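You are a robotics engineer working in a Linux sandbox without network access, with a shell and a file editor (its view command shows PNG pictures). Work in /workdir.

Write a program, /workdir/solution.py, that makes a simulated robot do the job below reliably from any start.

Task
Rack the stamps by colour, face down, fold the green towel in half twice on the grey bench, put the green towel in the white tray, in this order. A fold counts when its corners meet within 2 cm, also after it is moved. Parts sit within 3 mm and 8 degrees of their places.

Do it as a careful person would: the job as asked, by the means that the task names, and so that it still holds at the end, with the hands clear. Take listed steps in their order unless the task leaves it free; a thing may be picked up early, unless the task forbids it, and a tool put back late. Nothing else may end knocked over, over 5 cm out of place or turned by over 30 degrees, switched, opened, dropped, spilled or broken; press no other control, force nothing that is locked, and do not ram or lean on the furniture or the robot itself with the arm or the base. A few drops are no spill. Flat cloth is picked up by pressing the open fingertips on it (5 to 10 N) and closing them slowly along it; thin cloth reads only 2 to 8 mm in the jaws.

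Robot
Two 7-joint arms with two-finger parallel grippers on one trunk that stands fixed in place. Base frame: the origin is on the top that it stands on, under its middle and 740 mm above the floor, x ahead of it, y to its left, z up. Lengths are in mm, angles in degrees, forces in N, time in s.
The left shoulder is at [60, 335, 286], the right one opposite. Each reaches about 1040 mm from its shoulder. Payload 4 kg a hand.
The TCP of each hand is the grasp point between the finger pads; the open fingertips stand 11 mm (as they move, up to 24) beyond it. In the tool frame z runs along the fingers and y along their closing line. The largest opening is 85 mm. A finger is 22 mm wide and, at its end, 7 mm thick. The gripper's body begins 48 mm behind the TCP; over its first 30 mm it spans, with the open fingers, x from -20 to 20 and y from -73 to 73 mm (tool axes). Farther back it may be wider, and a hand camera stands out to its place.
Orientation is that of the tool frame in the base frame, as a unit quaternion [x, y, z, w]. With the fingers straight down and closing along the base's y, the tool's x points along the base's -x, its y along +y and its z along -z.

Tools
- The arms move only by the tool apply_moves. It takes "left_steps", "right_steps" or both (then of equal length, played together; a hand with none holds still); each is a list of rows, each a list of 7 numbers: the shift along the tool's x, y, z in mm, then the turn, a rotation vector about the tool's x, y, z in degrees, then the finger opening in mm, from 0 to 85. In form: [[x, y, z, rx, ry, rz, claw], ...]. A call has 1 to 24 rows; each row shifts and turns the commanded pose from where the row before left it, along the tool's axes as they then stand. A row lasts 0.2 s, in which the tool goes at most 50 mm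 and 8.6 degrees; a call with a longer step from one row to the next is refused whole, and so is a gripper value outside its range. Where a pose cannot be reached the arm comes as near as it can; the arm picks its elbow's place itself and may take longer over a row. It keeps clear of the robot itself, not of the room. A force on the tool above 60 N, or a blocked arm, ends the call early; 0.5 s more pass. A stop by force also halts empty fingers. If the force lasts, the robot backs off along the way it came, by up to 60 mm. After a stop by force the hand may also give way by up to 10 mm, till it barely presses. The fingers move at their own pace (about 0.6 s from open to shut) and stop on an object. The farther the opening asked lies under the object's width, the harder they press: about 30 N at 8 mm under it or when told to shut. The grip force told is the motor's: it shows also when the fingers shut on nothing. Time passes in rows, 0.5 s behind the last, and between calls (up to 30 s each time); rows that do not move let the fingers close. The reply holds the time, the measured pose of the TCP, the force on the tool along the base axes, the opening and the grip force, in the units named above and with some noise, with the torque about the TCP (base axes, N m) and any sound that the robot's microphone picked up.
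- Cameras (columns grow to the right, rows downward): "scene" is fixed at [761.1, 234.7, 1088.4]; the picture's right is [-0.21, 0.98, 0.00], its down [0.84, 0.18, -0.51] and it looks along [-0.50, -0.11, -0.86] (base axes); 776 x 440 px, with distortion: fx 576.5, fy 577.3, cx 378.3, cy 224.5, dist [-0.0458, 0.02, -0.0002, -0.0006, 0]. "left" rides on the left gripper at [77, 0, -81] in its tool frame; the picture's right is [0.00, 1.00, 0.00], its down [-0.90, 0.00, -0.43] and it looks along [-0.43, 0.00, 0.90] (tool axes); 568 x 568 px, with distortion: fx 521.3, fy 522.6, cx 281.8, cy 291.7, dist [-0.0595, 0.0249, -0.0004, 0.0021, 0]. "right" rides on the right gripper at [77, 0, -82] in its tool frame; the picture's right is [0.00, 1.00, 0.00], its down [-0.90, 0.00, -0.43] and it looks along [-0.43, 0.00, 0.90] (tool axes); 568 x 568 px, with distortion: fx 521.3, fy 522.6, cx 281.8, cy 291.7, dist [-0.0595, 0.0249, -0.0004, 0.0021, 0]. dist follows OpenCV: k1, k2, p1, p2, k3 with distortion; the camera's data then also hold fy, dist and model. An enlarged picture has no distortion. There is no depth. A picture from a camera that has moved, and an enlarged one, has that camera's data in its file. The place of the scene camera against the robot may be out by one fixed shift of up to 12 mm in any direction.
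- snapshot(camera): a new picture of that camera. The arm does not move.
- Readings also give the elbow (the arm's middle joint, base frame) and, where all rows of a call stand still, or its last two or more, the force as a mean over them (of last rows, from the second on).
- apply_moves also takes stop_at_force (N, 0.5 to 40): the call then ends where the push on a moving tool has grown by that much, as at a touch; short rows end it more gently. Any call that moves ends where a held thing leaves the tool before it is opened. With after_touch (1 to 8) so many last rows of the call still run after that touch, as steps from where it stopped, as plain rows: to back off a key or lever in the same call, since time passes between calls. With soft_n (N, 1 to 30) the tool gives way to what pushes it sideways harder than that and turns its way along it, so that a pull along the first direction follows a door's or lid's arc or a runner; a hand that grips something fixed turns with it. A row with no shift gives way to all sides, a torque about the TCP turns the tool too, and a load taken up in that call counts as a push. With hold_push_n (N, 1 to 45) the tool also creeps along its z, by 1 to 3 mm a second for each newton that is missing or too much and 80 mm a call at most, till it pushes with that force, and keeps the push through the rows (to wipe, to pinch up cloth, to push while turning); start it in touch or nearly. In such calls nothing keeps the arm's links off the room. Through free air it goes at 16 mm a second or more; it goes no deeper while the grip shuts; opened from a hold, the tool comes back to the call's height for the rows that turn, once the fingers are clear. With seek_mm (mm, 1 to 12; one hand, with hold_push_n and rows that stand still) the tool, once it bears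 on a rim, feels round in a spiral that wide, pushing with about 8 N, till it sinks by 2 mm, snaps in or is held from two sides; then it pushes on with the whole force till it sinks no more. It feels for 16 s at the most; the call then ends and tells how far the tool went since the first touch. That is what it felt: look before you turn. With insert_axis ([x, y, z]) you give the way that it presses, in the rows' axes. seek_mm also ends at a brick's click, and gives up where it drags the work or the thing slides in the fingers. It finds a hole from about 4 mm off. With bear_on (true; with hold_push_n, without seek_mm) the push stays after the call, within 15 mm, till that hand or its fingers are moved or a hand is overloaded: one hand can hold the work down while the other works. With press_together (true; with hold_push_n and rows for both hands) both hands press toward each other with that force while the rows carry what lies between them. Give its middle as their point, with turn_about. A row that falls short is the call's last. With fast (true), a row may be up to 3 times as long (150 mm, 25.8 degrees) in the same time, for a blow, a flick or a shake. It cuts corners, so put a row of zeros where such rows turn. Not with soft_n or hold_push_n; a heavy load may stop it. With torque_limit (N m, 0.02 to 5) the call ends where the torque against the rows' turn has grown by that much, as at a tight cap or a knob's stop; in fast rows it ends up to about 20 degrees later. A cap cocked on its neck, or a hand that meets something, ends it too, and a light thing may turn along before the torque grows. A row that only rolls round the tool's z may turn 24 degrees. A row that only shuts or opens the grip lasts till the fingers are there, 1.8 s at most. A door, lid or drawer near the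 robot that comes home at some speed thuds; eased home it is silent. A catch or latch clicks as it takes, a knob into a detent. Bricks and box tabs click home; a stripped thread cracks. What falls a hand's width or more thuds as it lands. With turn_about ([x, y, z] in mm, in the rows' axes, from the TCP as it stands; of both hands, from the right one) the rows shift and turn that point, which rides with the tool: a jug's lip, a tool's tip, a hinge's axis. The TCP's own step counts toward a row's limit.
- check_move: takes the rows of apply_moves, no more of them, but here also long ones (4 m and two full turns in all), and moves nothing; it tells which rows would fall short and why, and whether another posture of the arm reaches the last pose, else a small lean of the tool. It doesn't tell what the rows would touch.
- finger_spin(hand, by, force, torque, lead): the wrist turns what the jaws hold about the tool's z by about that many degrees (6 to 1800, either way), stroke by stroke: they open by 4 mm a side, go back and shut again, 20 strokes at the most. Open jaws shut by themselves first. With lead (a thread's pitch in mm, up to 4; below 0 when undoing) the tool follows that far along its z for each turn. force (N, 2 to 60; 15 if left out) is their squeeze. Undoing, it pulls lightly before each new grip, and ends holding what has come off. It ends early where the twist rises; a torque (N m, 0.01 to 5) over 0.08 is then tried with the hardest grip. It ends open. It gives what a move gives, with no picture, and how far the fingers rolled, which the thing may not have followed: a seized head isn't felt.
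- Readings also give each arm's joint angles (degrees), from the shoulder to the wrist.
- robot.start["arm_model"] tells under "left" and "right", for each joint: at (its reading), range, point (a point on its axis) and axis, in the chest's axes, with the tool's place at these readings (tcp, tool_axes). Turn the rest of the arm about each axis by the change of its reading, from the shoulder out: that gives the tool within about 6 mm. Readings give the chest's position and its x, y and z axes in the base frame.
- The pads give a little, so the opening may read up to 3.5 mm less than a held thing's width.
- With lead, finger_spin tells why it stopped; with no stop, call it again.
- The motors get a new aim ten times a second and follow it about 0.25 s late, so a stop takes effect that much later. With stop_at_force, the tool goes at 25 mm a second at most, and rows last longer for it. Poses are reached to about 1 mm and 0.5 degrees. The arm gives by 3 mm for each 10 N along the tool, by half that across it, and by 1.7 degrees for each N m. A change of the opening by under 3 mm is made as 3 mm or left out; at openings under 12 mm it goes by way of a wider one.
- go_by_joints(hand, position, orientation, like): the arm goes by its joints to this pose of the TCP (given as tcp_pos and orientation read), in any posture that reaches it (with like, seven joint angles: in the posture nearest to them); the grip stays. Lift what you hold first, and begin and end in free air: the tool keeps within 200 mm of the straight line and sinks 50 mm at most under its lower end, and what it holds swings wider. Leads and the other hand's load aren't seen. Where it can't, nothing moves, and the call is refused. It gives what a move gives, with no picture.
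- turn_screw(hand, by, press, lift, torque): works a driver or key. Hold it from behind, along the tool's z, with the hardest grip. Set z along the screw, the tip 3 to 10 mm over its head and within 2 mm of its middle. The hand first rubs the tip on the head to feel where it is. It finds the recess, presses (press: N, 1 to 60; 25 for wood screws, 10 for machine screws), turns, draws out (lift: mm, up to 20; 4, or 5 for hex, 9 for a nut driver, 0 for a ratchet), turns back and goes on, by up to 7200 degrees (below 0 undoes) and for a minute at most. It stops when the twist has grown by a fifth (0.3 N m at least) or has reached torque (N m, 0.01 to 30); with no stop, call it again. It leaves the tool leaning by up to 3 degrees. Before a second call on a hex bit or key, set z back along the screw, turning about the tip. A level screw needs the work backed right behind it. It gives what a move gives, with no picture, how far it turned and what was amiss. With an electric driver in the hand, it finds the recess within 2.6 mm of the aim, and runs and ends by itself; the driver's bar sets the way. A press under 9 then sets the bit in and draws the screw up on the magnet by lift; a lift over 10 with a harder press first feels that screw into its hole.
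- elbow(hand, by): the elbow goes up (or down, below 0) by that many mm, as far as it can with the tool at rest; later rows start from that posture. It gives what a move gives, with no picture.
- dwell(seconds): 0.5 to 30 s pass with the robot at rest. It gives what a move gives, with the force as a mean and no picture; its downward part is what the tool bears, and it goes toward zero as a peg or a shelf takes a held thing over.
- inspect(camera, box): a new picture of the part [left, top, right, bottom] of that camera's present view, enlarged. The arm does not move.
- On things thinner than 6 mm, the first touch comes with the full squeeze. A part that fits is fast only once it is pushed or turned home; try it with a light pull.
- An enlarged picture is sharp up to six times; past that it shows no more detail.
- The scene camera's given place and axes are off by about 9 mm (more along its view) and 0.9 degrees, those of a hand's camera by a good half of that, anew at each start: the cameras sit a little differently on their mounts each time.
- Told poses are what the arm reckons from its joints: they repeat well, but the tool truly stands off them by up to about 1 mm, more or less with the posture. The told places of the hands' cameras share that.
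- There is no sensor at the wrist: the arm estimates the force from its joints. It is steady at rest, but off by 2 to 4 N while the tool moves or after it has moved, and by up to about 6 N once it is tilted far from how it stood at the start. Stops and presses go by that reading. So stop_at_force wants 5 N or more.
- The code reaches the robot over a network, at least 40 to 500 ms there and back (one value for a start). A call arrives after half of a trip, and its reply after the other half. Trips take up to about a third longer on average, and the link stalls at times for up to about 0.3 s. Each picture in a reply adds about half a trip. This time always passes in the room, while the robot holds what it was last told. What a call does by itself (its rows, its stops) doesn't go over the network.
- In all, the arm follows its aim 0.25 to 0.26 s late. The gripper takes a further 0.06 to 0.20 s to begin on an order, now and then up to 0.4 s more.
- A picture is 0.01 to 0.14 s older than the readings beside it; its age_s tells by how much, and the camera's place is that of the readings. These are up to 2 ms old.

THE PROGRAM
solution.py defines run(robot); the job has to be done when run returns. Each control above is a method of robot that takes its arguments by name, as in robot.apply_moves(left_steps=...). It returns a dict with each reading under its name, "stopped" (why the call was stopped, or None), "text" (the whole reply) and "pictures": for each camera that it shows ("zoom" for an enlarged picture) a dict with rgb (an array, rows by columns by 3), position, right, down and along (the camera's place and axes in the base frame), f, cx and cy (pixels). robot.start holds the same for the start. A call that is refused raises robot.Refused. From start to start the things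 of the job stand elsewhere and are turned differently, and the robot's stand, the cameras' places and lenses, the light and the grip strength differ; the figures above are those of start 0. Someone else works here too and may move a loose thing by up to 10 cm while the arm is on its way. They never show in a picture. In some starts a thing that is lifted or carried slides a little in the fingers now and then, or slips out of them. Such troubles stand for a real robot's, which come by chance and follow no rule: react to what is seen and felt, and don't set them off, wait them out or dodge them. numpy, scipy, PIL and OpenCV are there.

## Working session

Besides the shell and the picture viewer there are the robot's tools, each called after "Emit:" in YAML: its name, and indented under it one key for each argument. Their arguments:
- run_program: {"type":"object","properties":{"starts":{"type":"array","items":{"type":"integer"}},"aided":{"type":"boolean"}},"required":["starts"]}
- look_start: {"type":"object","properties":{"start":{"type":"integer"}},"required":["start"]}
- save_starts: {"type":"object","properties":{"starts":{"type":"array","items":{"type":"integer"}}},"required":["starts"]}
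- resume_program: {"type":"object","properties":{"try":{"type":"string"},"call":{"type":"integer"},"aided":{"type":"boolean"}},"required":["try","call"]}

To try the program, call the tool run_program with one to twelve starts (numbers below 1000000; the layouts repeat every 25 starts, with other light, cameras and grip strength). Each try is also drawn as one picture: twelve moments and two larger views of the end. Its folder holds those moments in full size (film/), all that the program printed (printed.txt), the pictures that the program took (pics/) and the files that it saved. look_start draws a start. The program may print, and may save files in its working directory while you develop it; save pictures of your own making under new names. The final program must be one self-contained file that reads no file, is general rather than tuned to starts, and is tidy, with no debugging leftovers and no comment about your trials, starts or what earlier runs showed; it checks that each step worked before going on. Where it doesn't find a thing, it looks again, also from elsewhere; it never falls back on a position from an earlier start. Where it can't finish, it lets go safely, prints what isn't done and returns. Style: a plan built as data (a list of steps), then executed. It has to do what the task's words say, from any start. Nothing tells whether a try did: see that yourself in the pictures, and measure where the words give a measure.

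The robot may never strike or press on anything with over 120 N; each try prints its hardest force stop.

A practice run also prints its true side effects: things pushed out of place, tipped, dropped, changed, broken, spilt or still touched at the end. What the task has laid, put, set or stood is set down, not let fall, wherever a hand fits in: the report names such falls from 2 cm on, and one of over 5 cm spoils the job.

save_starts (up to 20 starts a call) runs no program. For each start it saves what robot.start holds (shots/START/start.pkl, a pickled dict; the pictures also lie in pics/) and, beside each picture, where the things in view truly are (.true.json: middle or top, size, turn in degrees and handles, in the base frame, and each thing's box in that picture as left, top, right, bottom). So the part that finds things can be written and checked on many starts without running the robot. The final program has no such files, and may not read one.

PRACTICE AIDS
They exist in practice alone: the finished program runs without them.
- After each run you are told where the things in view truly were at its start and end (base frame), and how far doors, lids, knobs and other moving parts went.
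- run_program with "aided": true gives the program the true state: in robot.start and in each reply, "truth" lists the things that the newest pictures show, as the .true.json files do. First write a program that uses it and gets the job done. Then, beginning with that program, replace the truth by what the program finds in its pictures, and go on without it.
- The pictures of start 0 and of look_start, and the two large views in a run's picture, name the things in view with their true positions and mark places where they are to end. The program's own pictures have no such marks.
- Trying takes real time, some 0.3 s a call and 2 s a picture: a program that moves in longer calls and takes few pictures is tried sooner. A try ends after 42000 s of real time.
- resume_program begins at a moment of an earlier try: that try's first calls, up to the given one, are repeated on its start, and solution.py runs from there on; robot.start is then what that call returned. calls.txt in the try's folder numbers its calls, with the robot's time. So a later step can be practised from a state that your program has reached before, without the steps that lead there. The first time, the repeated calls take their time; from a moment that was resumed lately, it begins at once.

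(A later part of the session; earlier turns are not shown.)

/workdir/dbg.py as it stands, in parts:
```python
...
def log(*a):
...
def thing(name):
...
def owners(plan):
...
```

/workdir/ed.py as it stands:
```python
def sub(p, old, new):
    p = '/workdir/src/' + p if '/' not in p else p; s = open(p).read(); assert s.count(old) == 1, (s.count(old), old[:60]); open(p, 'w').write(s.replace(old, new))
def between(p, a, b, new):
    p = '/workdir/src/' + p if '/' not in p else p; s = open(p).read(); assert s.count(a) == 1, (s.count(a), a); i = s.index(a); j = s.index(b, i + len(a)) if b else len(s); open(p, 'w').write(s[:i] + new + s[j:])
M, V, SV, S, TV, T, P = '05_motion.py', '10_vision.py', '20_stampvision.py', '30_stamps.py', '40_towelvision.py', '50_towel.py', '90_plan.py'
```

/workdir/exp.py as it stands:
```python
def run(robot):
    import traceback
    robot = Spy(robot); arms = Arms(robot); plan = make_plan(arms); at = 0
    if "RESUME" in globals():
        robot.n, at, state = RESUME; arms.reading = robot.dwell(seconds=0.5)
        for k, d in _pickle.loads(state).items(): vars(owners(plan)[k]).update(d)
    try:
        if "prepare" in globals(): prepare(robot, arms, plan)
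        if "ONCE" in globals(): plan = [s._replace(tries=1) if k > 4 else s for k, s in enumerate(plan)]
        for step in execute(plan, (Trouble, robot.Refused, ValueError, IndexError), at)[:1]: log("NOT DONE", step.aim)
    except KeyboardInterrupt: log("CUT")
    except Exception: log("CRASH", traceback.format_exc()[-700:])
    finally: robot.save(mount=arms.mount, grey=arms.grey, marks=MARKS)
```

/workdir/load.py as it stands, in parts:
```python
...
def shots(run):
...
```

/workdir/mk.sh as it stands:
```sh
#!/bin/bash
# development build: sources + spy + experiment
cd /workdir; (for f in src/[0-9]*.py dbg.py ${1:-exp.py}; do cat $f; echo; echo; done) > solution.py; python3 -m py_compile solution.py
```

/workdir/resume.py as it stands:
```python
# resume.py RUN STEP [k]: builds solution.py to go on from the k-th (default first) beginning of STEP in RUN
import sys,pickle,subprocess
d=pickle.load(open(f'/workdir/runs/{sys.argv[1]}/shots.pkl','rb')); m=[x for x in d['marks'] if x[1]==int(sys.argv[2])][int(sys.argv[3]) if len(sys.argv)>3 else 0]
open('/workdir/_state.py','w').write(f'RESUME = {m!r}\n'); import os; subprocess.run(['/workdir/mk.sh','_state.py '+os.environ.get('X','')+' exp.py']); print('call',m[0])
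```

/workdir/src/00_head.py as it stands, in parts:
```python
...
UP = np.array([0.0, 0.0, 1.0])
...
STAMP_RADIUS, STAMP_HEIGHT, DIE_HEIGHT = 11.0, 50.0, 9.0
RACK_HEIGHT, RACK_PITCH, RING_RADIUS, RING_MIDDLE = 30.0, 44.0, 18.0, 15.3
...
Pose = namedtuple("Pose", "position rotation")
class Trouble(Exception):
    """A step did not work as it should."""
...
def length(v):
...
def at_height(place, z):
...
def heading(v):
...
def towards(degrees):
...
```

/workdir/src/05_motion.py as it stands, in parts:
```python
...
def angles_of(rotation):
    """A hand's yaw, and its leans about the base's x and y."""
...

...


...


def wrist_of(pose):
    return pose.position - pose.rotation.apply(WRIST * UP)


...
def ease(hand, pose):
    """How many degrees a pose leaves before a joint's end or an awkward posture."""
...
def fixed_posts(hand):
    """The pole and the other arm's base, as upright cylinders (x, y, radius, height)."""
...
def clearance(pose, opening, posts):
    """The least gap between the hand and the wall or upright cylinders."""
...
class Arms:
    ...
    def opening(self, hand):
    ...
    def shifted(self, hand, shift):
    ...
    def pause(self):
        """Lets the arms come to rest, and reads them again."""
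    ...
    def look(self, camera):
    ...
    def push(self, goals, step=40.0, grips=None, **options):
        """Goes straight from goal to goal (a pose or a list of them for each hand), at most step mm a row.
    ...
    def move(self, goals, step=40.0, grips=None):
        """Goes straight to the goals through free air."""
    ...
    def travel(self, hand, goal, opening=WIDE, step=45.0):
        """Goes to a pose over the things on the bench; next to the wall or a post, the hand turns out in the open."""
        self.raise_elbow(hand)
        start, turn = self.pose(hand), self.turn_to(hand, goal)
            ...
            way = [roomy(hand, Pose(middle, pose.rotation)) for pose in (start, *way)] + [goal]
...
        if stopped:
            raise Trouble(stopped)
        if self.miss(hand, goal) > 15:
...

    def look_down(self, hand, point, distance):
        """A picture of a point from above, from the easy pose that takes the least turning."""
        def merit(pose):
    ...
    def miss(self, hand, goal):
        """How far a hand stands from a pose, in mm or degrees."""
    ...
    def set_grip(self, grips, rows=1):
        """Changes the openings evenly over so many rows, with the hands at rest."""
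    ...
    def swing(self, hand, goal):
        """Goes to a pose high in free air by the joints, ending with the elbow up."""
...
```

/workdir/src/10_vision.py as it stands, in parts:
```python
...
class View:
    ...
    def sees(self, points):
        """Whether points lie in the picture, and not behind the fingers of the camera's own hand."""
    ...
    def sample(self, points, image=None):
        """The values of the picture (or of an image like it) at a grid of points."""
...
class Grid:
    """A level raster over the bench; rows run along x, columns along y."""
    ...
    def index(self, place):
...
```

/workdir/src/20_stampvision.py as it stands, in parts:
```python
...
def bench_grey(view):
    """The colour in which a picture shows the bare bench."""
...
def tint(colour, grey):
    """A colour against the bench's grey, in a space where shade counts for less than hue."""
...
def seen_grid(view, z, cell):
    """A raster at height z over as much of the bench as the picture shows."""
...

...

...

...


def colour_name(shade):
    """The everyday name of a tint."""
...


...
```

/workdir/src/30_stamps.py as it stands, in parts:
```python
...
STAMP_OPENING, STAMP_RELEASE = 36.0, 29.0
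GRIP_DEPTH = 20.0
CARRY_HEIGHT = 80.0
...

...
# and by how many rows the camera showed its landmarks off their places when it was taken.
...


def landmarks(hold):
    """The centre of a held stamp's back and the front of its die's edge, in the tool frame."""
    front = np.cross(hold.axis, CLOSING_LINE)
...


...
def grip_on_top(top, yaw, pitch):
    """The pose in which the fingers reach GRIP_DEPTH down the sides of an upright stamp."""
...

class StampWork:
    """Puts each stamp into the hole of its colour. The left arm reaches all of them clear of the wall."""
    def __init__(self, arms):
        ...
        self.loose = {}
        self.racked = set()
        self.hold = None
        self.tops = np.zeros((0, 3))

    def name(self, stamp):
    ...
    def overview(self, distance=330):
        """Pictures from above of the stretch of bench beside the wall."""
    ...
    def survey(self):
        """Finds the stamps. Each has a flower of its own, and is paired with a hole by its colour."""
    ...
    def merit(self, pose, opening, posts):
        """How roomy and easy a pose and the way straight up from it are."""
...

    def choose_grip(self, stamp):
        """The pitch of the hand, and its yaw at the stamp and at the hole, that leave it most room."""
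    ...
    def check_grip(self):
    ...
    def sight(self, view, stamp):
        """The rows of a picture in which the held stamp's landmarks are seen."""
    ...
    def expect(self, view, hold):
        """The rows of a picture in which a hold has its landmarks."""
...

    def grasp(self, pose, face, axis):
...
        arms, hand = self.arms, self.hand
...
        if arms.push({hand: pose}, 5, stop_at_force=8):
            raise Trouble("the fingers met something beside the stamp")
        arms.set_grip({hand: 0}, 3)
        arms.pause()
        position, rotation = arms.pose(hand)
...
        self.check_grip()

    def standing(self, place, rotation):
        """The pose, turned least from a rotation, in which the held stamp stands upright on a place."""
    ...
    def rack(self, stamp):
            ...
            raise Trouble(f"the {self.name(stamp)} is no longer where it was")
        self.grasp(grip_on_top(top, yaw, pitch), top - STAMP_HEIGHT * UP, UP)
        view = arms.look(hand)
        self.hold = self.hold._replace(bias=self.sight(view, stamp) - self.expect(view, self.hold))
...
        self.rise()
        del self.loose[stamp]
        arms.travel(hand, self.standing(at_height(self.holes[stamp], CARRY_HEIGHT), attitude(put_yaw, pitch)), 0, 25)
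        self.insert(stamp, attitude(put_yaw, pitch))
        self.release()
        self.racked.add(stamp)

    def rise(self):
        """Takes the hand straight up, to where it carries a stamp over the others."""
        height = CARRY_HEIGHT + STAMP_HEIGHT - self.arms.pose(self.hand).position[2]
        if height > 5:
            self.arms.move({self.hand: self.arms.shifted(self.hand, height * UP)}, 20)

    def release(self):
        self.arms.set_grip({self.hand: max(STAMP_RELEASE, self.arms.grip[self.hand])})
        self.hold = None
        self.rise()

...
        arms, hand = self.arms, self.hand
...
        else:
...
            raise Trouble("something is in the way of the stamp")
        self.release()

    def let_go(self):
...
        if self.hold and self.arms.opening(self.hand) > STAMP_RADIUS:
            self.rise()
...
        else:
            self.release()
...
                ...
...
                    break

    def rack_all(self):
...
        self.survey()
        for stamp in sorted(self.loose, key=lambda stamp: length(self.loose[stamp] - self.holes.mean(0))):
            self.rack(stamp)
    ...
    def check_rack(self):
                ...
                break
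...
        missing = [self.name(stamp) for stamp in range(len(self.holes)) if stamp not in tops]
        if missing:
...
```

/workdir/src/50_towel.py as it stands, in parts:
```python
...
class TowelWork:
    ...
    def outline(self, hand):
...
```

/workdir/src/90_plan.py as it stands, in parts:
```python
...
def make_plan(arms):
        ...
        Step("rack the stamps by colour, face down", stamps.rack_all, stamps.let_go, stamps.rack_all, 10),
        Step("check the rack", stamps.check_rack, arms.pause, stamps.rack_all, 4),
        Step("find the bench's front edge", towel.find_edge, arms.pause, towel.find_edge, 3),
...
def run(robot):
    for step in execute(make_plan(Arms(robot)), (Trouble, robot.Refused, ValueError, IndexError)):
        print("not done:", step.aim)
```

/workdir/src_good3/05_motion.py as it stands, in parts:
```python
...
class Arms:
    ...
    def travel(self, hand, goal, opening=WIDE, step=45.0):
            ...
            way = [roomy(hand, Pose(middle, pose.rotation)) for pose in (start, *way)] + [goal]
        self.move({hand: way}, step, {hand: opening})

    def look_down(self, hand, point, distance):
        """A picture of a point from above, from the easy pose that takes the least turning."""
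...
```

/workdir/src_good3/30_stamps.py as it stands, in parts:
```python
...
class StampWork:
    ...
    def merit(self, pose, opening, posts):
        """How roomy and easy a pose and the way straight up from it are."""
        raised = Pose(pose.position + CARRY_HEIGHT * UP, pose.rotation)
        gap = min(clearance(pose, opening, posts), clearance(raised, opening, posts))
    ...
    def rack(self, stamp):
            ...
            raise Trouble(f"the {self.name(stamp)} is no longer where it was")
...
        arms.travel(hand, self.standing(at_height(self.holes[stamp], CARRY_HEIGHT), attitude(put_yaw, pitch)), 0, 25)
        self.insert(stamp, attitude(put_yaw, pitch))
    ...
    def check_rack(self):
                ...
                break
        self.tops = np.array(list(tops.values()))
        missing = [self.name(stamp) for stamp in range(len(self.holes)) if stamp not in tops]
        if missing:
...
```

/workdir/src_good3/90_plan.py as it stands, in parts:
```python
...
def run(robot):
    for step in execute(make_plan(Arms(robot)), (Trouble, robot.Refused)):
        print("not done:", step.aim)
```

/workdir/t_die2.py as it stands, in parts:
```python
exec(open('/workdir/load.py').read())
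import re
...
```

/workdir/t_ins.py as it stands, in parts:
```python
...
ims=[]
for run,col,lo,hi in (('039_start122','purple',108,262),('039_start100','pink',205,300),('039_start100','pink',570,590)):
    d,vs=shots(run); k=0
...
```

View /workdir/view/a.png

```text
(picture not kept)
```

```bash
cd /workdir && python3 - <<'EOF'
exec(open('ed.py').read())
sub(SV, "def colour_name(shade):", '''def find_lying_stamp(view, shade):
    """The likeliest outline of a lying stamp of a shade: its contrast, centre, and course from face to back."""
    grid = seen_grid(view, STAMP_RADIUS, 1.0)
    image = tint(view.sample(grid.points), bench_grey(view)).astype(np.float32)
    clear = ndimage.binary_erosion(view.sees(grid.points), iterations=25)
    offsets, found = Grid((-35, -35), (36, 36), 0, grid.cell).points, []
    for course in range(0, 360, 10):
        along, aside = offsets @ towards(course), offsets @ towards(course + 90)

        def mean(x, y, half_length, half_width):
            patch = (np.abs(along - x) < half_length) & (np.abs(aside - y) < half_width)
            return cv2.filter2D(image, -1, patch / patch.sum())

        body, back, die = mean(0, 0, 15, 10), mean(20, 0, 4, 10), mean(-20, 0, 4, 10)
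        edges = [body - mean(0, 14, 15, 2), body - mean(0, -14, 15, 2), back - mean(29, 0, 3, 10),
                 die - mean(-29, 0, 3, 10), die - body]
        score = (length(np.array(edges)).prod(0) ** 0.2 - length(back - body) - length(body - shade) / 2 + 1) * clear - 1
        at = np.unravel_index(score.argmax(), grid.shape)
        found.append((score[at], grid.points[at], course))
    return max(found, key=lambda outline: outline[0])


def colour_name(shade):''')
between(S, "# A stamp in the hand:", "def landmarks", '''# A stamp in the hand: its face's centre and its axis in the tool frame,
# and by how many rows the camera showed its landmarks off their places when it was taken.
Hold = namedtuple("Hold", "face axis bias")


''')
between(S, "    def grasp(self", "    def standing(self", '''    def grasp(self, pose, face, axis):
        """Comes down to a pose and grips the stamp that has this face and axis."""
        arms, hand = self.arms, self.hand
        arms.move({hand: raised(pose, GRIP_DEPTH + 6)}, 20, {hand: STAMP_OPENING})
        if arms.push({hand: pose}, 5, stop_at_force=8):
            raise Trouble("the fingers met something beside the stamp")
        arms.set_grip({hand: 0}, 3)
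        arms.pause()
        position, rotation = arms.pose(hand)
        self.hold = Hold(rotation.inv().apply(face - position), rotation.inv().apply(axis), np.zeros(2))
        self.check_grip()

''')
sub(S, '''        self.grasp(stamp, grip_on_top(top, yaw, pitch), top - STAMP_HEIGHT * UP, UP)
''', '''        self.grasp(grip_on_top(top, yaw, pitch), top - STAMP_HEIGHT * UP, UP)
        view = arms.look(hand)
        self.hold = self.hold._replace(bias=self.sight(view, stamp) - self.expect(view, self.hold))
        log("gripped", arms.opening(hand), self.hold.face, self.hold.bias)
        self.rise()
        del self.loose[stamp]
''')
between(S, '''        del self.loose[stamp]
        self.racked.add(stamp)''', "    def rack_all(self):", '''        self.racked.add(stamp)

    def rise(self):
        """Takes the hand straight up, to where it carries a stamp over the others."""
        height = CARRY_HEIGHT + STAMP_HEIGHT - self.arms.pose(self.hand).position[2]
        if height > 5:
            self.arms.move({self.hand: self.arms.shifted(self.hand, height * UP)}, 20)

    def release(self):
        self.arms.set_grip({self.hand: max(STAMP_RELEASE, self.arms.grip[self.hand])})
        self.hold = None
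        self.rise()

    def put_down(self):
        """Sets the held stamp on a free spot: on its face if the grip allows it, else with its back to the left."""
        arms, hand = self.arms, self.hand
        rotation, posts = arms.pose(hand).rotation, self.posts(None)
        spots = [at_height(self.holes.mean(0) + (x, y, 0), 0) for x in (150, 190, 230) for y in range(40, -121, -40)]
        spots.sort(key=lambda spot: -min(length(np.array(posts)[:, :2] - spot[:2]).min(), 60))
        if self.hold.axis[2] < -0.6:
            poses = [self.standing(spot, turned(rotation, turn))
                     for turn in sorted(range(-180, 180, 20), key=abs) for spot in spots[:3]]
        else:
            course = heading(rotation.apply(self.hold.axis))
            poses = [Pose(spot + STAMP_RADIUS * UP - lying.apply(self.hold.face), lying)
                     for lying in (turned(rotation, way - course) for way in (100, 70)) for spot in spots[:3]]
        pose = max(poses, key=lambda pose: self.merit(pose, STAMP_OPENING, posts))
        arms.travel(hand, raised(pose, CARRY_HEIGHT), 0, 25)
        arms.push({hand: raised(pose, -10)}, 3, stop_at_force=7)
        log("put down", arms.pose(hand).position - pose.position, angles_of(pose.rotation))
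        if arms.pose(hand).position[2] > pose.position[2] + 15:
            raise Trouble("something is in the way of the stamp")
        self.release()

    def let_go(self):
        """Sets down a stamp that is still in the hand, and raises the hand."""
        if self.hold and self.arms.opening(self.hand) > STAMP_RADIUS:
            self.rise()
            self.put_down()
        else:
            self.release()

    def raise_fallen(self):
        """Stands up stamps that lie on the bench. That takes a slanted grip; without room for it, they move first."""
        arms, hand = self.arms, self.hand
        for stamp in set(range(len(self.holes))) - self.racked:
            for _ in range(3):
                centre = max((find_lying_stamp(view, self.shades[stamp]) for view in self.overview()),
                             key=lambda outline: outline[0])[1]
                contrast, centre, course = find_lying_stamp(arms.look_down(hand, centre, 260), self.shades[stamp])
                log("lying", self.name(stamp), contrast, centre, course, thing(self.name(stamp)[:-6] + " clay"))
                if contrast < 0:
                    break
                top, axis = centre + STAMP_RADIUS * UP, towards(course)
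                grips = [grip_on_top(top, course + turn, pitch)
                         for turn, pitch in ((0, 55), *itertools.product((0, 180), (0, 20, -20)))]
                pose = max(grips, key=lambda pose: self.merit(pose, STAMP_OPENING, self.posts(stamp)))
                arms.travel(hand, raised(pose, CARRY_HEIGHT), STAMP_OPENING)
                self.grasp(pose, centre - STAMP_HEIGHT / 2 * axis, axis)
                self.let_go()
                if pose is grips[0]:
                    break

''')
sub(S, '''        self.survey()
        for stamp in sorted''', '''        self.let_go()
        self.survey()
        for stamp in sorted''')
between(S, '''        raised = Pose(pose.position + CARRY_HEIGHT * UP, pose.rotation)''', "    def choose_grip", '''        ends = (pose, raised(pose, CARRY_HEIGHT))
        gap = min(clearance(end, opening, posts) for end in ends)
        return min(gap, 10) + min(gap, 3) * 4 + min(10, *(ease(self.hand, end) for end in ends))

''')
sub(S, "        self.tops = np.array(list(tops.values()))\n", "        self.tops, self.racked = np.array(list(tops.values())), set(tops)\n")
sub(M, "def wrist_of(pose):", '''def raised(pose, height):
    return Pose(pose.position + height * UP, pose.rotation)


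def turned(rotation, degrees):
    return Rotation.from_rotvec(degrees * UP, degrees=True) * rotation


def wrist_of(pose):''')
# a travel that falls short goes on by the joints
sub(M, '''        self.move({hand: way}, step, {hand: opening})

    def look_down''', '''        stopped = self.push({hand: way}, step, {hand: opening})
        if stopped:
            raise Trouble(stopped)
        if self.miss(hand, goal) > 15:
            log("travel fell short", hand, goal.position, self.reading[hand + "_joint angles"])
            self.push({hand: self.shifted(hand, 80 * UP)})
            self.swing(hand, raised(goal, 80))
            self.move({hand: goal})

    def look_down''')
sub(P, "(Trouble, robot.Refused)):", "(Trouble, robot.Refused, ValueError, IndexError)):")
s=open('exp.py').read().replace("(Trouble, robot.Refused), at)","(Trouble, robot.Refused, ValueError, IndexError), at)"); open('exp.py','w').write(s)
EOF
python3 final.py; python3 - <<'EOF'
exec(open('/workdir/load.py').read())
d,V=shots('039_start122'); st=pickle.loads(d['marks'][1][2])['StampWork']; sh=st['shades']; k=[colour_name(s) for s in sh].index('purple')
for v in [v for v in V if 418<v.n<440]:
    t=time.time(); print(v.n,[(colour_name(sh[j]),)+tuple(np.round(x,2).tolist() for x in find_lying_stamp(v,sh[j])) for j in (k,[colour_name(s) for s in sh].index('white'),[colour_name(s) for s in sh].index('black'))],round(time.time()-t,1))
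EOF
```

```text
1568 lines
long 486 126 roundness = np.max([cv2.filter2D(even, -1, weight * np.cos(2 * angle))
long 535 122 return max(centres, key=lambda centre: np.prod(rosette(view, centre, p
long 577 121 score = (length(np.array(edges)).prod(0) ** 0.2 - length(back - body) 
long 909 125 return Grid(self.holes.min(0) - 35, self.holes.max(0) + 35, self.holes
long 1149 121 poses = [pinching(tip.place + PINCH_DEPTH * tip.inward, height, attitu
long 1354 130 return tips_at(place + across * opening / 2, yaw * SIDE[hand], (tilt -
long 1446 136 for back, z, tilt, lean in ((20, 45, 35, 8), (70, 100, 15, 8), (128, 1
long 1484 122 (rim + (-5, 55, 70), 105, 35), (end + (-5, -20, 45), 92 + turn, 45), (
undefined {'further', 'trouble'}
unused ['raise_fallen']
421 [('purple', 0.39, [344.0, -198.0, 11.0], 320), ('white', 0.19, [126.0, -169.0, 11.0], 270), ('black', 0.25, [125.0, -164.0, 11.0], 10)] 33.6
425 [('purple', 0.34, [126.0, -171.0, 11.0], 0), ('white', 0.24, [123.0, -155.0, 11.0], 20), ('black', 0.35, [126.0, -171.0, 11.0], 0)] 30.9
428 [('purple', 0.31, [340.0, -195.0, 11.0], 320), ('white', 0.14, [158.0, -213.0, 11.0], 90), ('black', 0.11, [337.0, -208.0, 11.0], 340)] 26.0
431 [('purple', 0.31, [342.0, -198.0, 11.0], 320), ('white', 0.2, [95.0, -115.0, 11.0], 160), ('black', 0.32, [177.0, -136.0, 11.0], 90)] 26.6
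434 [('purple', -0.0, [342.0, -186.0, 11.0], 340), ('white', -0.03, [212.0, 120.0, 11.0], 50), ('black', 0.07, [344.0, -184.0, 11.0], 330)] 27.5
437 [('purple', 0.09, [168.0, -128.0, 11.0], 20), ('white', 0.12, [122.0, -125.0, 11.0], 20), ('black', 0.29, [169.0, -130.0, 11.0], 20)] 28.5
```

```bash
cd /workdir && python3 - <<'EOF'
exec(open('ed.py').read())
between(SV, "def find_lying_stamp(", "def colour_name(shade):", '''def find_lying_stamp(view, grid, shade, holes):
    """The likeliest lying stamp of a shade, away from the holes: how plain it is, its centre, and its way to the back."""
    image = tint(view.sample(grid.points), bench_grey(view)).astype(np.float32)
    rays = holes + (STAMP_HEIGHT - RACK_HEIGHT) * UP - view.origin
    behind_rack = view.origin + rays * (STAMP_RADIUS - view.origin[2]) / rays[:, 2:]
    clear = (ndimage.binary_erosion(view.sees(grid.points), iterations=int(25 / grid.cell))
             & (length(grid.points[:, :, None] - behind_rack).min(2) > RACK_PITCH - 6))
    offsets, found = Grid((-36, -36), (37, 37), 0, grid.cell).points, []
    for course in range(0, 360, int(5 * grid.cell)):
        along, aside = offsets @ towards(course), offsets @ towards(course + 90)

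        def mean(x, y, half_length, half_width):
            patch = ((np.abs(along - x) < half_length) & (np.abs(aside - y) < half_width)).astype(np.float32)
            return cv2.filter2D(image, -1, patch / patch.sum())

        body, back, die = mean(0, 0, 15, 9), mean(20, 0, 4.5, 9), mean(-20, 0, 4.5, 9)
        edges = length([body - mean(0, 14, 15, 2.5), body - mean(0, -14, 15, 2.5), body - die,
                        back - mean(29, 0, 3.5, 9), die - mean(-29, 0, 3.5, 9)])
        score = np.where(clear, edges.prod(0) ** 0.2 - length(back - body) - length(body - shade) / 2, -1)
        at = np.unravel_index(score.argmax(), grid.shape)
        found.append((score[at], grid.points[at], course))
    return max(found, key=lambda outline: outline[0])


''')
between(S, "    def raise_fallen(self):", "                top, axis = centre", '''    def find_fallen(self, stamp):
        """How plainly a stamp is seen lying on the bench, its centre, and the way from its face to its back."""
        shade = self.shades[stamp]
        near = max((find_lying_stamp(view, seen_grid(view, STAMP_RADIUS, 2.0), shade, self.holes)
                    for view in self.overview()), key=lambda outline: outline[0])[1]
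        view = self.arms.look_down(self.hand, near, 260)
        return find_lying_stamp(view, Grid(near - 50, near + 50, STAMP_RADIUS, 1.0), shade, self.holes)

    def raise_fallen(self):
        """Stands up stamps that lie on the bench. That takes a slanted grip; without room for it, they move first."""
        arms, hand = self.arms, self.hand
        for stamp in set(range(len(self.holes))) - self.racked:
            for _ in range(3):
                plainness, centre, course = self.find_fallen(stamp)
                log("lying", self.name(stamp), plainness, centre, course, thing(self.name(stamp)[:-6] + " clay"))
                if plainness < 0:
                    break
''')
sub(P, "stamps.check_rack, arms.pause,", "stamps.check_rack, stamps.raise_fallen,")
EOF
python3 - <<'EOF'
exec(open('/workdir/load.py').read())
d,V=shots('039_start122'); st=pickle.loads(d['marks'][1][2])['StampWork']; sh=st['shades']; N=[colour_name(s) for s in sh]
for v in [v for v in V if 418<v.n<440]:
    t=time.time(); print(v.n,[(n,)+tuple(np.round(x,2).tolist() for x in find_lying_stamp(v,seen_grid(v,11,2.0),sh[N.index(n)],st['holes'])) for n in ('purple','white','black','green')],round(time.time()-t,1))
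EOF
```

```text
421 [('purple', 0.38, [345.0, -197.0, 11.0], 320), ('white', 0.09, [345.0, -197.0, 11.0], 320), ('black', 0.19, [343.0, -199.0, 11.0], 320), ('green', -0.0, [345.0, -197.0, 11.0], 320)] 15.8
425 [('purple', 0.29, [343.0, -195.0, 11.0], 310), ('white', 0.09, [141.0, -251.0, 11.0], 280), ('black', 0.17, [341.0, -197.0, 11.0], 310), ('green', -0.03, [341.0, -197.0, 11.0], 310)] 15.3
428 [('purple', 0.29, [347.0, -201.0, 11.0], 140), ('white', 0.02, [341.0, -193.0, 11.0], 320), ('black', 0.11, [337.0, -205.0, 11.0], 330), ('green', -0.07, [187.0, -243.0, 11.0], 180)] 5.9
431 [('purple', 0.3, [343.0, -197.0, 11.0], 320), ('white', 0.02, [343.0, -197.0, 11.0], 320), ('black', 0.13, [343.0, -197.0, 11.0], 320), ('green', -0.07, [343.0, -197.0, 11.0], 320)] 10.8
434 [('purple', -0.0, [343.0, -185.0, 11.0], 330), ('white', -0.02, [215.0, 125.0, 11.0], 240), ('black', 0.08, [343.0, -185.0, 11.0], 330), ('green', 0.04, [231.0, 215.0, 11.0], 130)] 9.6
437 [('purple', -0.02, [207.0, 223.0, 11.0], 350), ('white', 0.02, [101.0, -113.0, 11.0], 330), ('black', 0.16, [207.0, 223.0, 11.0], 350), ('green', 0.15, [207.0, 223.0, 11.0], 350)] 13.9
```

```bash
cd /workdir && cat > x1.py <<'EOF'
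LAST = 2
def prepare(robot, arms, plan):
    sw = owners(plan)["StampWork"]; N = [colour_name(s) for s in sw.shades]
    for name, place, yaw, pitch in (("white", (300, -290), 90, 50), ("black", (380, -120), 150, -40), ("green", (270, -20), 45, 50)):
        k = N.index(name); top = at_height(sw.holes[k], 58); pose = grip_on_top(top, 135, 0)
        arms.travel("left", raised(pose, 80), 36); sw.grasp(pose, top - 50 * UP, UP); sw.rise()
        pose = grip_on_top(at_height(place, 52), yaw, pitch)
        arms.travel("left", raised(pose, 80), 0); arms.move({"left": pose}, 15); sw.release(); sw.racked.discard(k)
EOF
X="x1.py" python3 resume.py 040_start147 2
```

```text
call 260
```

Emit:
resume_program:
  try: "040_start147"
  call: 260
  aided: true

```text
start 147: the program ran to its end; ended at 415 s after 20 calls; force stops 0; side effects: st black is still touched; picture: runs/042_start147/film.png
truly, at the start (base frame, mm): red clay stamp middle [392.0, -22.0, 25.0], turned -122.0 degrees; orange clay stamp middle [311.0, -103.0, 25.0], turned 100.0 degrees; yellow clay stamp middle [399.0, -126.0, 25.0], turned -128.0 degrees; green clay stamp middle [267.0, -31.0, 25.0], turned -154.0 degrees; blue clay stamp middle [230.0, -119.0, 25.0], turned 37.0 degrees; purple clay stamp middle [333.0, -192.0, 25.0], turned 126.0 degrees; pink clay stamp middle [383.0, -203.0, 25.0], turned -155.0 degrees; white clay stamp middle [386.0, -246.0, 25.0], turned -172.0 degrees; black clay stamp middle [366.0, 53.0, 25.0], turned 178.0 degrees; green towel middle [169.0, 193.0, 20.0], its own corners [[220.0, 310.0, 2.0], [157.0, 240.0, 1.0], [21.0, 177.0, 1.0], [184.0, 107.0, 1.0]], 25% lying open; towel tray top [250.0, 510.0, 4.0], turned 90.0 degrees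; white tray middle [250.0, 510.0, 15.0], turned 90.0 degrees
truly, at the end (base frame, mm): orange clay stamp middle [96.0, -170.0, 33.0], turned 115.0 degrees; yellow clay stamp middle [96.0, -127.0, 33.0], turned -128.0 degrees; blue clay stamp middle [140.0, -170.0, 33.0], turned 37.0 degrees; purple clay stamp middle [140.0, -126.0, 33.0], turned 111.0 degrees; pink clay stamp middle [185.0, -214.0, 33.0], turned -140.0 degrees; black clay stamp middle [356.0, -115.0, 123.0], turned -161.0 degrees; green towel middle [169.0, 193.0, 20.0], its own corners [[220.0, 310.0, 2.0], [157.0, 240.0, 1.0], [21.0, 177.0, 1.0], [184.0, 107.0, 1.0]], 25% lying open; towel tray top [250.0, 510.0, 4.0], turned 90.0 degrees
```

```bash
cd /workdir; ls runs | tail -2; cat runs/042*/log.txt | grep -v "\[stop\]\|sight\|aim" | sed -E "s/'name': '[a-z ]*', //; s/'size': [^]]*\], //; s/, 'foot.*//" | cut -c1-200
```

```text
041_start147
042_start147
[267 393.7s 8]   [ease] left 11 12 [ 300. -280.  135.] [ 57.  41.   0. 107.  63. -28. -38.]
[268 396.9s 11]   [ease] left 5 6 [ 300. -280.   55.] [ 57.  52.   0. 107.  48. -34. -21.]
[270 399.9s 14]   [ease] left 0 4 [ 300. -281.   73.] [ 57.  49.   0. 107.  51. -32. -25.]
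[271 401.3s 15]   [ease] left 0 12 [ 289. -268.  132.] [ 59.  40.   0. 107.  71. -23. -51.]
[277 411.3s 23]   [ease] left 7 8 [ 387. -124.  137.] [ 48.  83.   0.   0. -16. 134. -25.]
[278 413.7s 26] travel fell short left [ 386.92 -124.    137.03] [47.8, 71.7, -4.6, 23.9, -9.9, 116.9, -22.1]
[278 413.7s 26]   [ease] left 2 3 [ 371. -123.  216.] [ 49.  75.   0.   1. -18. 136. -28.]
[279 415.0s 28] CRASH py", line 336, in swing    self.reading = self.robot.go_by_joints(                   ~~~~~~~~~~~~~~~~~~~~~~~^        hand=hand, position=goal.position.tolist(), orientation=goal.
```

```bash
cd /workdir && sed -i 's/(380, -120), 150, -40/(380, -120), 160, 50/' x1.py && X="x1.py" python3 resume.py 040_start147 2
```

```text
call 260
```

Emit:
resume_program:
  try: "040_start147"
  call: 260
  aided: true

```text
start 147: the program ran to its end; ended at 904 s after 229 calls; force stops 0; side effects: st green is still touched; picture: runs/043_start147/film.png
truly, at the start (base frame, mm): red clay stamp middle [392.0, -22.0, 25.0], turned -122.0 degrees; orange clay stamp middle [311.0, -103.0, 25.0], turned 100.0 degrees; yellow clay stamp middle [399.0, -126.0, 25.0], turned -128.0 degrees; green clay stamp middle [267.0, -31.0, 25.0], turned -154.0 degrees; blue clay stamp middle [230.0, -119.0, 25.0], turned 37.0 degrees; purple clay stamp middle [333.0, -192.0, 25.0], turned 126.0 degrees; pink clay stamp middle [383.0, -203.0, 25.0], turned -155.0 degrees; white clay stamp middle [386.0, -246.0, 25.0], turned -172.0 degrees; black clay stamp middle [366.0, 53.0, 25.0], turned 178.0 degrees; green towel middle [169.0, 193.0, 20.0], its own corners [[220.0, 310.0, 2.0], [157.0, 240.0, 1.0], [21.0, 177.0, 1.0], [184.0, 107.0, 1.0]], 25% lying open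; towel tray top [250.0, 510.0, 4.0], turned 90.0 degrees; white tray middle [250.0, 510.0, 15.0], turned 90.0 degrees
truly, at the end (base frame, mm): yellow clay stamp middle [96.0, -127.0, 33.0], turned -128.0 degrees; green clay stamp middle [286.0, -105.0, 33.0], turned 11.0 degrees; white clay stamp middle [299.0, -283.0, 11.0], turned -178.0 degrees; black clay stamp middle [290.0, -115.0, 11.0], turned -171.0 degrees; green towel middle [169.0, 193.0, 20.0], its own corners [[220.0, 310.0, 2.0], [157.0, 240.0, 1.0], [21.0, 177.0, 1.0], [184.0, 107.0, 1.0]], 25% lying open; towel tray top [250.0, 510.0, 4.0], turned 90.0 degrees
check the rack: not in the rack: black stamp, green stamp, white stamp
while letting go: something is in the way of the stamp
rack the stamps by colour, face down: something is in the way of the stamp
while letting go: something is in the way of the stamp
rack the stamps by colour, face down: something is in the way of the stamp
while letting go: something is in the way of the stamp
rack the stamps by colour, face down: something is in the way of the stamp
while letting go: something is in the way of the stamp
rack the stamps by colour, face down: something is in the way of the stamp
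while letting go: something is in the way of the stamp
rack the stamps by colour, face down: something is in the way of the stamp
while letting go: something is in the way of the stamp
rack the stamps by colour, face down: something is in the way of the stamp
while letting go: something is in the way of the stamp
rack the stamps by colour, face down: something is in the way of the stamp
while letting go: something is in the way of the stamp
rack the stamps by colour, face down: something is in the way of the stamp
while letting go: something is in the way of the stamp
rack the stamps by colour, face down: something is in the way of the stamp
while letting go: something is in the way of the stamp
rack the stamps by colour, face down: something is in the way of the stamp
while letting go: something is in the way of the stamp
```

```bash
cd /workdir; cat runs/043*/log.txt | grep -v "\[stop\]\|sight\|aim\|ease" | sed -E "s/'name': '[a-z ]*', //; s/'size': [^]]*\], //; s/, 'foot.*//" | cut -c1-200
```

```text
[288 432.9s 43] elbow left [75.4, 42.4, -11.1]
[292 441.8s 52] STEP 2 check the rack
[293 445.4s 55] elbow left [22.0, 40.5, -3.5]
[297 451.8s 60] elbow left [93.3, 19.4, 20.1]
[303 460.0s 68] TROUBLE check the rack not in the rack: black stamp, green stamp, white stamp
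[324 505.2s 123] lying black stamp 0.3188515195187746 [ 375. -113.   11.] 160 {'centre': [374.0, -119.0, 11.0], 'yaw': -110.0, 'tilt': 90
[331 522.6s 137] elbow left [63.3, 41.2, 15.7]
[334 533.0s 147] put down [-0.26 -0.33 -0.45] [99.96 -0.08  0.22]
[357 583.3s 205] lying black stamp 0.3553586568460593 [ 283. -107.   11.] 100 {'centre': [284.0, -107.0, 11.0], 'yaw': -170.0, 'tilt': 90
[366 604.9s 222] put down [-0.04  0.15 -0.  ] [99.82  0.5  -0.12]
[389 651.2s 276] lying black stamp 0.3409321976581986 [ 284. -105.   11.] 100 {'centre': [285.0, -105.0, 11.0], 'yaw': -170.0, 'tilt': 90
[398 673.6s 295] put down [0.15 0.23 0.03] [99.9  -0.09  0.07]
[421 720.4s 350] lying green stamp 0.359626370106606 [273. -21.  11.] 45 {'centre': [274.0, -21.0, 11.0], 'yaw': -46.0, 'tilt': 90
[429 741.3s 368] put down [ 0.59  0.05 21.96] [100.18   0.11  -0.02]
[429 741.3s 368] TROUBLE2 something is in the way of the stamp
[429 741.3s 368] STEP 1 rack the stamps by colour, face down
[432 749.4s 377] put down [-0.02 -0.14 21.84] [100.18   0.16   0.01]
[432 749.4s 377] TROUBLE rack the stamps by colour, face down something is in the way of the stamp
[435 757.4s 386] put down [ 0.9  -0.72 21.75] [100.18   0.21  -0.47]
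[435 757.4s 386] TROUBLE2 something is in the way of the stamp
[435 757.4s 386] STEP 1 rack the stamps by colour, face down
[438 765.4s 394] put down [ 0.6  -0.32 21.65] [100.18   0.2   -0.47]
[438 765.4s 394] TROUBLE rack the stamps by colour, face down something is in the way of the stamp
[441 773.8s 403] put down [ 1.2  -0.42 21.95] [100.18   0.21  -0.47]
[441 773.8s 403] TROUBLE2 something is in the way of the stamp
[441 773.8s 403] STEP 1 rack the stamps by colour, face down
[444 781.9s 413] put down [ 0.5  -0.52 21.65] [100.18   0.2   -0.47]
[444 781.9s 413] TROUBLE rack the stamps by colour, face down something is in the way of the stamp
[447 790.0s 422] put down [-0.77 -0.44 21.69] [100.18   0.13  -0.56]
[447 790.0s 422] TROUBLE2 something is in the way of the stamp
[447 790.0s 422] STEP 1 rack the stamps by colour, face down
[450 798.5s 433] put down [ 1.33 -0.84 21.89] [100.18   0.13  -0.56]
[450 798.5s 433] TROUBLE rack the stamps by colour, face down something is in the way of the stamp
[453 806.6s 443] put down [ 0.71 -0.27 21.72] [100.18   0.04  -0.48]
[453 806.6s 443] TROUBLE2 something is in the way of the stamp
[453 806.6s 443] STEP 1 rack the stamps by colour, face down
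[456 814.6s 452] put down [ 0.53  0.06 21.69] [100.18   0.13  -0.56]
[456 814.6s 452] TROUBLE rack the stamps by colour, face down something is in the way of the stamp
[459 822.7s 462] put down [ 0.03 -0.34 21.69] [100.18   0.13  -0.56]
[459 822.7s 462] TROUBLE2 something is in the way of the stamp
[459 822.7s 462] STEP 1 rack the stamps by colour, face down
[462 830.8s 472] put down [ 0.43 -0.54 21.59] [100.18   0.13  -0.56]
[462 830.8s 472] TROUBLE rack the stamps by colour, face down something is in the way of the stamp
[465 838.9s 482] put down [ 0.74 -0.32 21.56] [100.18   0.22  -0.63]
[465 838.9s 482] TROUBLE2 something is in the way of the stamp
[465 838.9s 482] STEP 1 rack the stamps by colour, face down
[468 847.0s 492] put down [ 0.74 -0.22 21.56] [100.18   0.22  -0.63]
[468 847.0s 492] TROUBLE rack the stamps by colour, face down something is in the way of the stamp
[471 855.0s 501] put down [-0.56 -0.72 21.56] [100.18   0.22  -0.63]
[471 855.0s 501] TROUBLE2 something is in the way of the stamp
[471 855.0s 501] STEP 1 rack the stamps by colour, face down
[474 863.1s 511] put down [-1.27 -0.54 21.49] [100.18   0.13  -0.56]
[474 863.1s 511] TROUBLE rack the stamps by colour, face down something is in the way of the stamp
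[477 871.3s 520] put down [ 0.63  0.06 21.59] [100.18   0.13  -0.56]
[477 871.3s 520] TROUBLE2 something is in the way of the stamp
[477 871.3s 520] STEP 1 rack the stamps by colour, face down
[480 879.6s 529] put down [ 0.94 -0.72 21.46] [100.18   0.22  -0.63]
[480 879.6s 529] TROUBLE rack the stamps by colour, face down something is in the way of the stamp
[483 887.8s 537] put down [ 0.83 -1.04 21.49] [100.18   0.13  -0.56]
[483 887.8s 537] TROUBLE2 something is in the way of the stamp
[483 887.8s 537] STEP 1 rack the stamps by colour, face down
[486 895.8s 546] put down [ 0.93 -0.94 21.49] [100.18   0.13  -0.56]
[486 895.8s 546] TROUBLE rack the stamps by colour, face down something is in the way of the stamp
[489 903.9s 554] put down [ 0.94 -0.82 21.46] [100.18   0.22  -0.63]
[489 903.9s 554] TROUBLE2 something is in the way of the stamp
[489 903.9s 554] NOT DONE rack the stamps by colour, face down
```

```bash
cd /workdir && python3 - <<'EOF'
exec(open('/workdir/load.py').read())
posts=fixed_posts('left')+[(x,y,11,58) for x in (96,140,184) for y in (-214,-170,-126)]
print('      ',*[f'{c:4d}' for c in range(0,360,20)])
for spot in ((290,-130),(330,-130),(290,-210),(370,-210),(330,-290)):
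    for z,p in ((22,45),(22,55),(22,-30),(50,-45),(50,-35),(50,60)):
        r=[]
        for c in range(0,360,20):
            g=grip_on_top(at_height(spot,z),c,p); r.append(min(min(ease('left',e),clearance(e,36,posts)) for e in (g,raised(g,80))))
        print(f'{z:3d}{p:4d}',*[f'{v:4.0f}' if v>0 else '   .' for v in r],spot)
EOF
```

```text
          0   20   40   60   80  100  120  140  160  180  200  220  240  260  280  300  320  340
 22  45   20   23   21   11    .    .    .    .    .    .    .    .    .    .    .    .    .    4 (290, -130)
 22  55   10   20   14    1    .    .    .    .    .    .    .    .    .    .    .    .    .    . (290, -130)
 22 -30    .    .    .   12   21   15   13   17   25   35   47   38   25   10    .    .    .    3 (290, -130)
 50 -45    .    .    .    .    .    .    .    .    1   17   33   45   24    .    .    .    .    . (290, -130)
 50 -35    0    .    .    9   11    3    0    5   15   27   41   41   30    5    .    .    .   14 (290, -130)
 50  60    3   20   14    1    .    .    .    .    .    .    .    .    .    .    .    .    .    . (290, -130)
 22  45   13   25   24   17    .    .    .    .    .    .    .    .   14    .    .    .    .    . (330, -130)
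 22  55    2   23   19    8    .    .    .    .    .    .    .    .    3    .    .    .    .    . (330, -130)
 22 -30    .    .   12   31   20   11    8   11   19   30   43   43   29   17    .    .    .   10 (330, -130)
 50 -45    .    .    .   12    .    .    .    .    .   11   28   45   31    .    .    .    .    . (330, -130)
 50 -35    .    2   16   22    9    .    .    .    8   22   36   44   34   16    .    .    .   14 (330, -130)
 50  60    .   17   18    7    .    .    .    .    .    .    .    .    .    .    .    .    .    . (330, -130)
 22  45   10   32   31   23    .    .    .    .    .    .    .    .    .    .    .    .    .    . (290, -210)
 22  55    .   24   24   11    .    .    .    .    .    .    .    .    .    .    .    .    .    . (290, -210)
 22 -30    .    .    .   15    .    .    .    .    9   26   42   42   27   13    .    .    .    . (290, -210)
 50 -45    .    .    .    .    .    .    .    .    .    7   29   46   26    .    .    .    .    . (290, -210)
 50 -35    .    .    .    3    .    .    .    .    .   18   36   47   31   15    .    .    .    . (290, -210)
 50  60    .   19   23    9    .    .    .    .    .    .    .    .    .    .    .    .    .    . (290, -210)
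 22  45    .   16   38   33    5    .    .    .    6   12    .    4    .    .    .    .    .    . (370, -210)
 22  55    .    2   32   22    .    .    .    .    .    .    .    .    .    .    .    .    .    . (370, -210)
 22 -30   22   38   27    1    .    .    .    .    .    2   27   45   35   20    5    .    5   20 (370, -210)
 50 -45   12    .    4    .    .    .    .    .    .    .   15   39   37    9    .    .    .   10 (370, -210)
 50 -35   24   14   22    .    .    .    .    .    .    .   22   44   39   22    2    .    3   22 (370, -210)
 50  60    .    .   31   21    .    .    .    .    .    .    .    .    .    .    .    .    .    . (370, -210)
 22  45    .    .   36   33    2    .    .    .    .    .    .    .    .    .    .    .    .    . (330, -290)
 22  55    .    .   34   21    .    .    .    .    .    .    .    .    .    .    .    .    .    . (330, -290)
 22 -30    .    .    .    .    .    .    .    .    .    .   10   35   35   19    4    0   12    5 (330, -290)
 50 -45    .    .    .    .    .    .    .    .    .    .    .   35   35    7    .    .    .    . (330, -290)
 50 -35    .    .    .    .    .    .    .    .    .    .    4   34   37   19    3    .   13    7 (330, -290)
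 50  60    .    .   33   18    .    .    .    .    2    .    .    .    .    .    .    .    .    . (330, -290)
```

```bash
cd /workdir && python3 - <<'EOF'
exec(open('ed.py').read())
between(S, "        rotation, posts = arms.pose(hand).rotation, self.posts(None)", "        arms.travel(hand, raised(pose, CARRY_HEIGHT), 0, 25)", '''        rotation, taken = arms.pose(hand).rotation, np.array([*self.holes, *self.loose.values(), *self.spots])[:, :2]
        spots = [at_height(self.holes.mean(0) + (x, y, 0), 0) for x in (150, 190, 230) for y in range(40, -121, -40)]
        spot = max(spots, key=lambda spot: min(length(taken - spot[:2]).min(), 80))
        self.spots.append(spot)
        if self.hold.axis[2] < -0.6:
            poses = [self.standing(spot, turned(rotation, turn)) for turn in sorted(range(-180, 180, 20), key=abs)]
        else:
            course = heading(rotation.apply(self.hold.axis))
            poses = [Pose(spot + STAMP_RADIUS * UP - lying.apply(self.hold.face), lying)
                     for lying in (turned(rotation, way - course) for way in (45, 30, 55))]
        pose = max(poses, key=lambda pose: self.merit(pose, STAMP_OPENING, self.posts(None)))
''')
sub(S, "else with its back to the left.", "else lying where a slanted grip fits.")
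sub(S, '''"""Sets the held stamp on a free spot: on its face if the grip allows it, else lying where a slanted grip fits."""''', '''"""Sets the held stamp on a free spot: on its face if the grip allows it, else ready for a slanted grip."""''')
sub(S, "((0, 55), *itertools", "((0, 48), *itertools")
sub(S, "        self.racked = set()\n", "        self.racked = set()\n        self.spots = []\n")
EOF
X="x1.py" python3 resume.py 043_start147 2
```

```text
call 292
```

```bash
cd /workdir && echo "LAST = 2" > x1.py && X="x1.py" python3 resume.py 043_start147 2
```

```text
call 292
```

Emit:
resume_program:
  try: "043_start147"
  call: 292
  aided: true

```text
start 147: the program ran to its end; ended at 1029 s after 298 calls; force stops 0; side effects: none; picture: runs/044_start147/film.png
truly, at the start (base frame, mm): red clay stamp middle [392.0, -22.0, 25.0], turned -122.0 degrees; orange clay stamp middle [311.0, -103.0, 25.0], turned 100.0 degrees; yellow clay stamp middle [399.0, -126.0, 25.0], turned -128.0 degrees; green clay stamp middle [267.0, -31.0, 25.0], turned -154.0 degrees; blue clay stamp middle [230.0, -119.0, 25.0], turned 37.0 degrees; purple clay stamp middle [333.0, -192.0, 25.0], turned 126.0 degrees; pink clay stamp middle [383.0, -203.0, 25.0], turned -155.0 degrees; white clay stamp middle [386.0, -246.0, 25.0], turned -172.0 degrees; black clay stamp middle [366.0, 53.0, 25.0], turned 178.0 degrees; green towel middle [169.0, 193.0, 20.0], its own corners [[220.0, 310.0, 2.0], [157.0, 240.0, 1.0], [21.0, 177.0, 1.0], [184.0, 107.0, 1.0]], 25% lying open; towel tray top [250.0, 510.0, 4.0], turned 90.0 degrees; white tray middle [250.0, 510.0, 15.0], turned 90.0 degrees
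truly, at the end (base frame, mm): red clay stamp middle [96.0, -214.0, 33.0], turned 178.0 degrees; orange clay stamp middle [96.0, -170.0, 33.0], turned 115.0 degrees; yellow clay stamp middle [96.0, -127.0, 33.0], turned -128.0 degrees; green clay stamp middle [141.0, -214.0, 33.0], turned -129.0 degrees; blue clay stamp middle [140.0, -170.0, 33.0], turned 37.0 degrees; purple clay stamp middle [140.0, -126.0, 33.0], turned 111.0 degrees; pink clay stamp middle [185.0, -214.0, 33.0], turned -140.0 degrees; white clay stamp middle [184.0, -170.0, 33.0], turned 30.0 degrees; black clay stamp middle [184.0, -126.0, 33.0], turned -92.0 degrees; green towel middle [169.0, 193.0, 20.0], its own corners [[220.0, 310.0, 2.0], [157.0, 240.0, 1.0], [21.0, 177.0, 1.0], [184.0, 107.0, 1.0]], 25% lying open; towel tray top [250.0, 510.0, 4.0], turned 90.0 degrees
check the rack: not in the rack: black stamp, green stamp, white stamp
```

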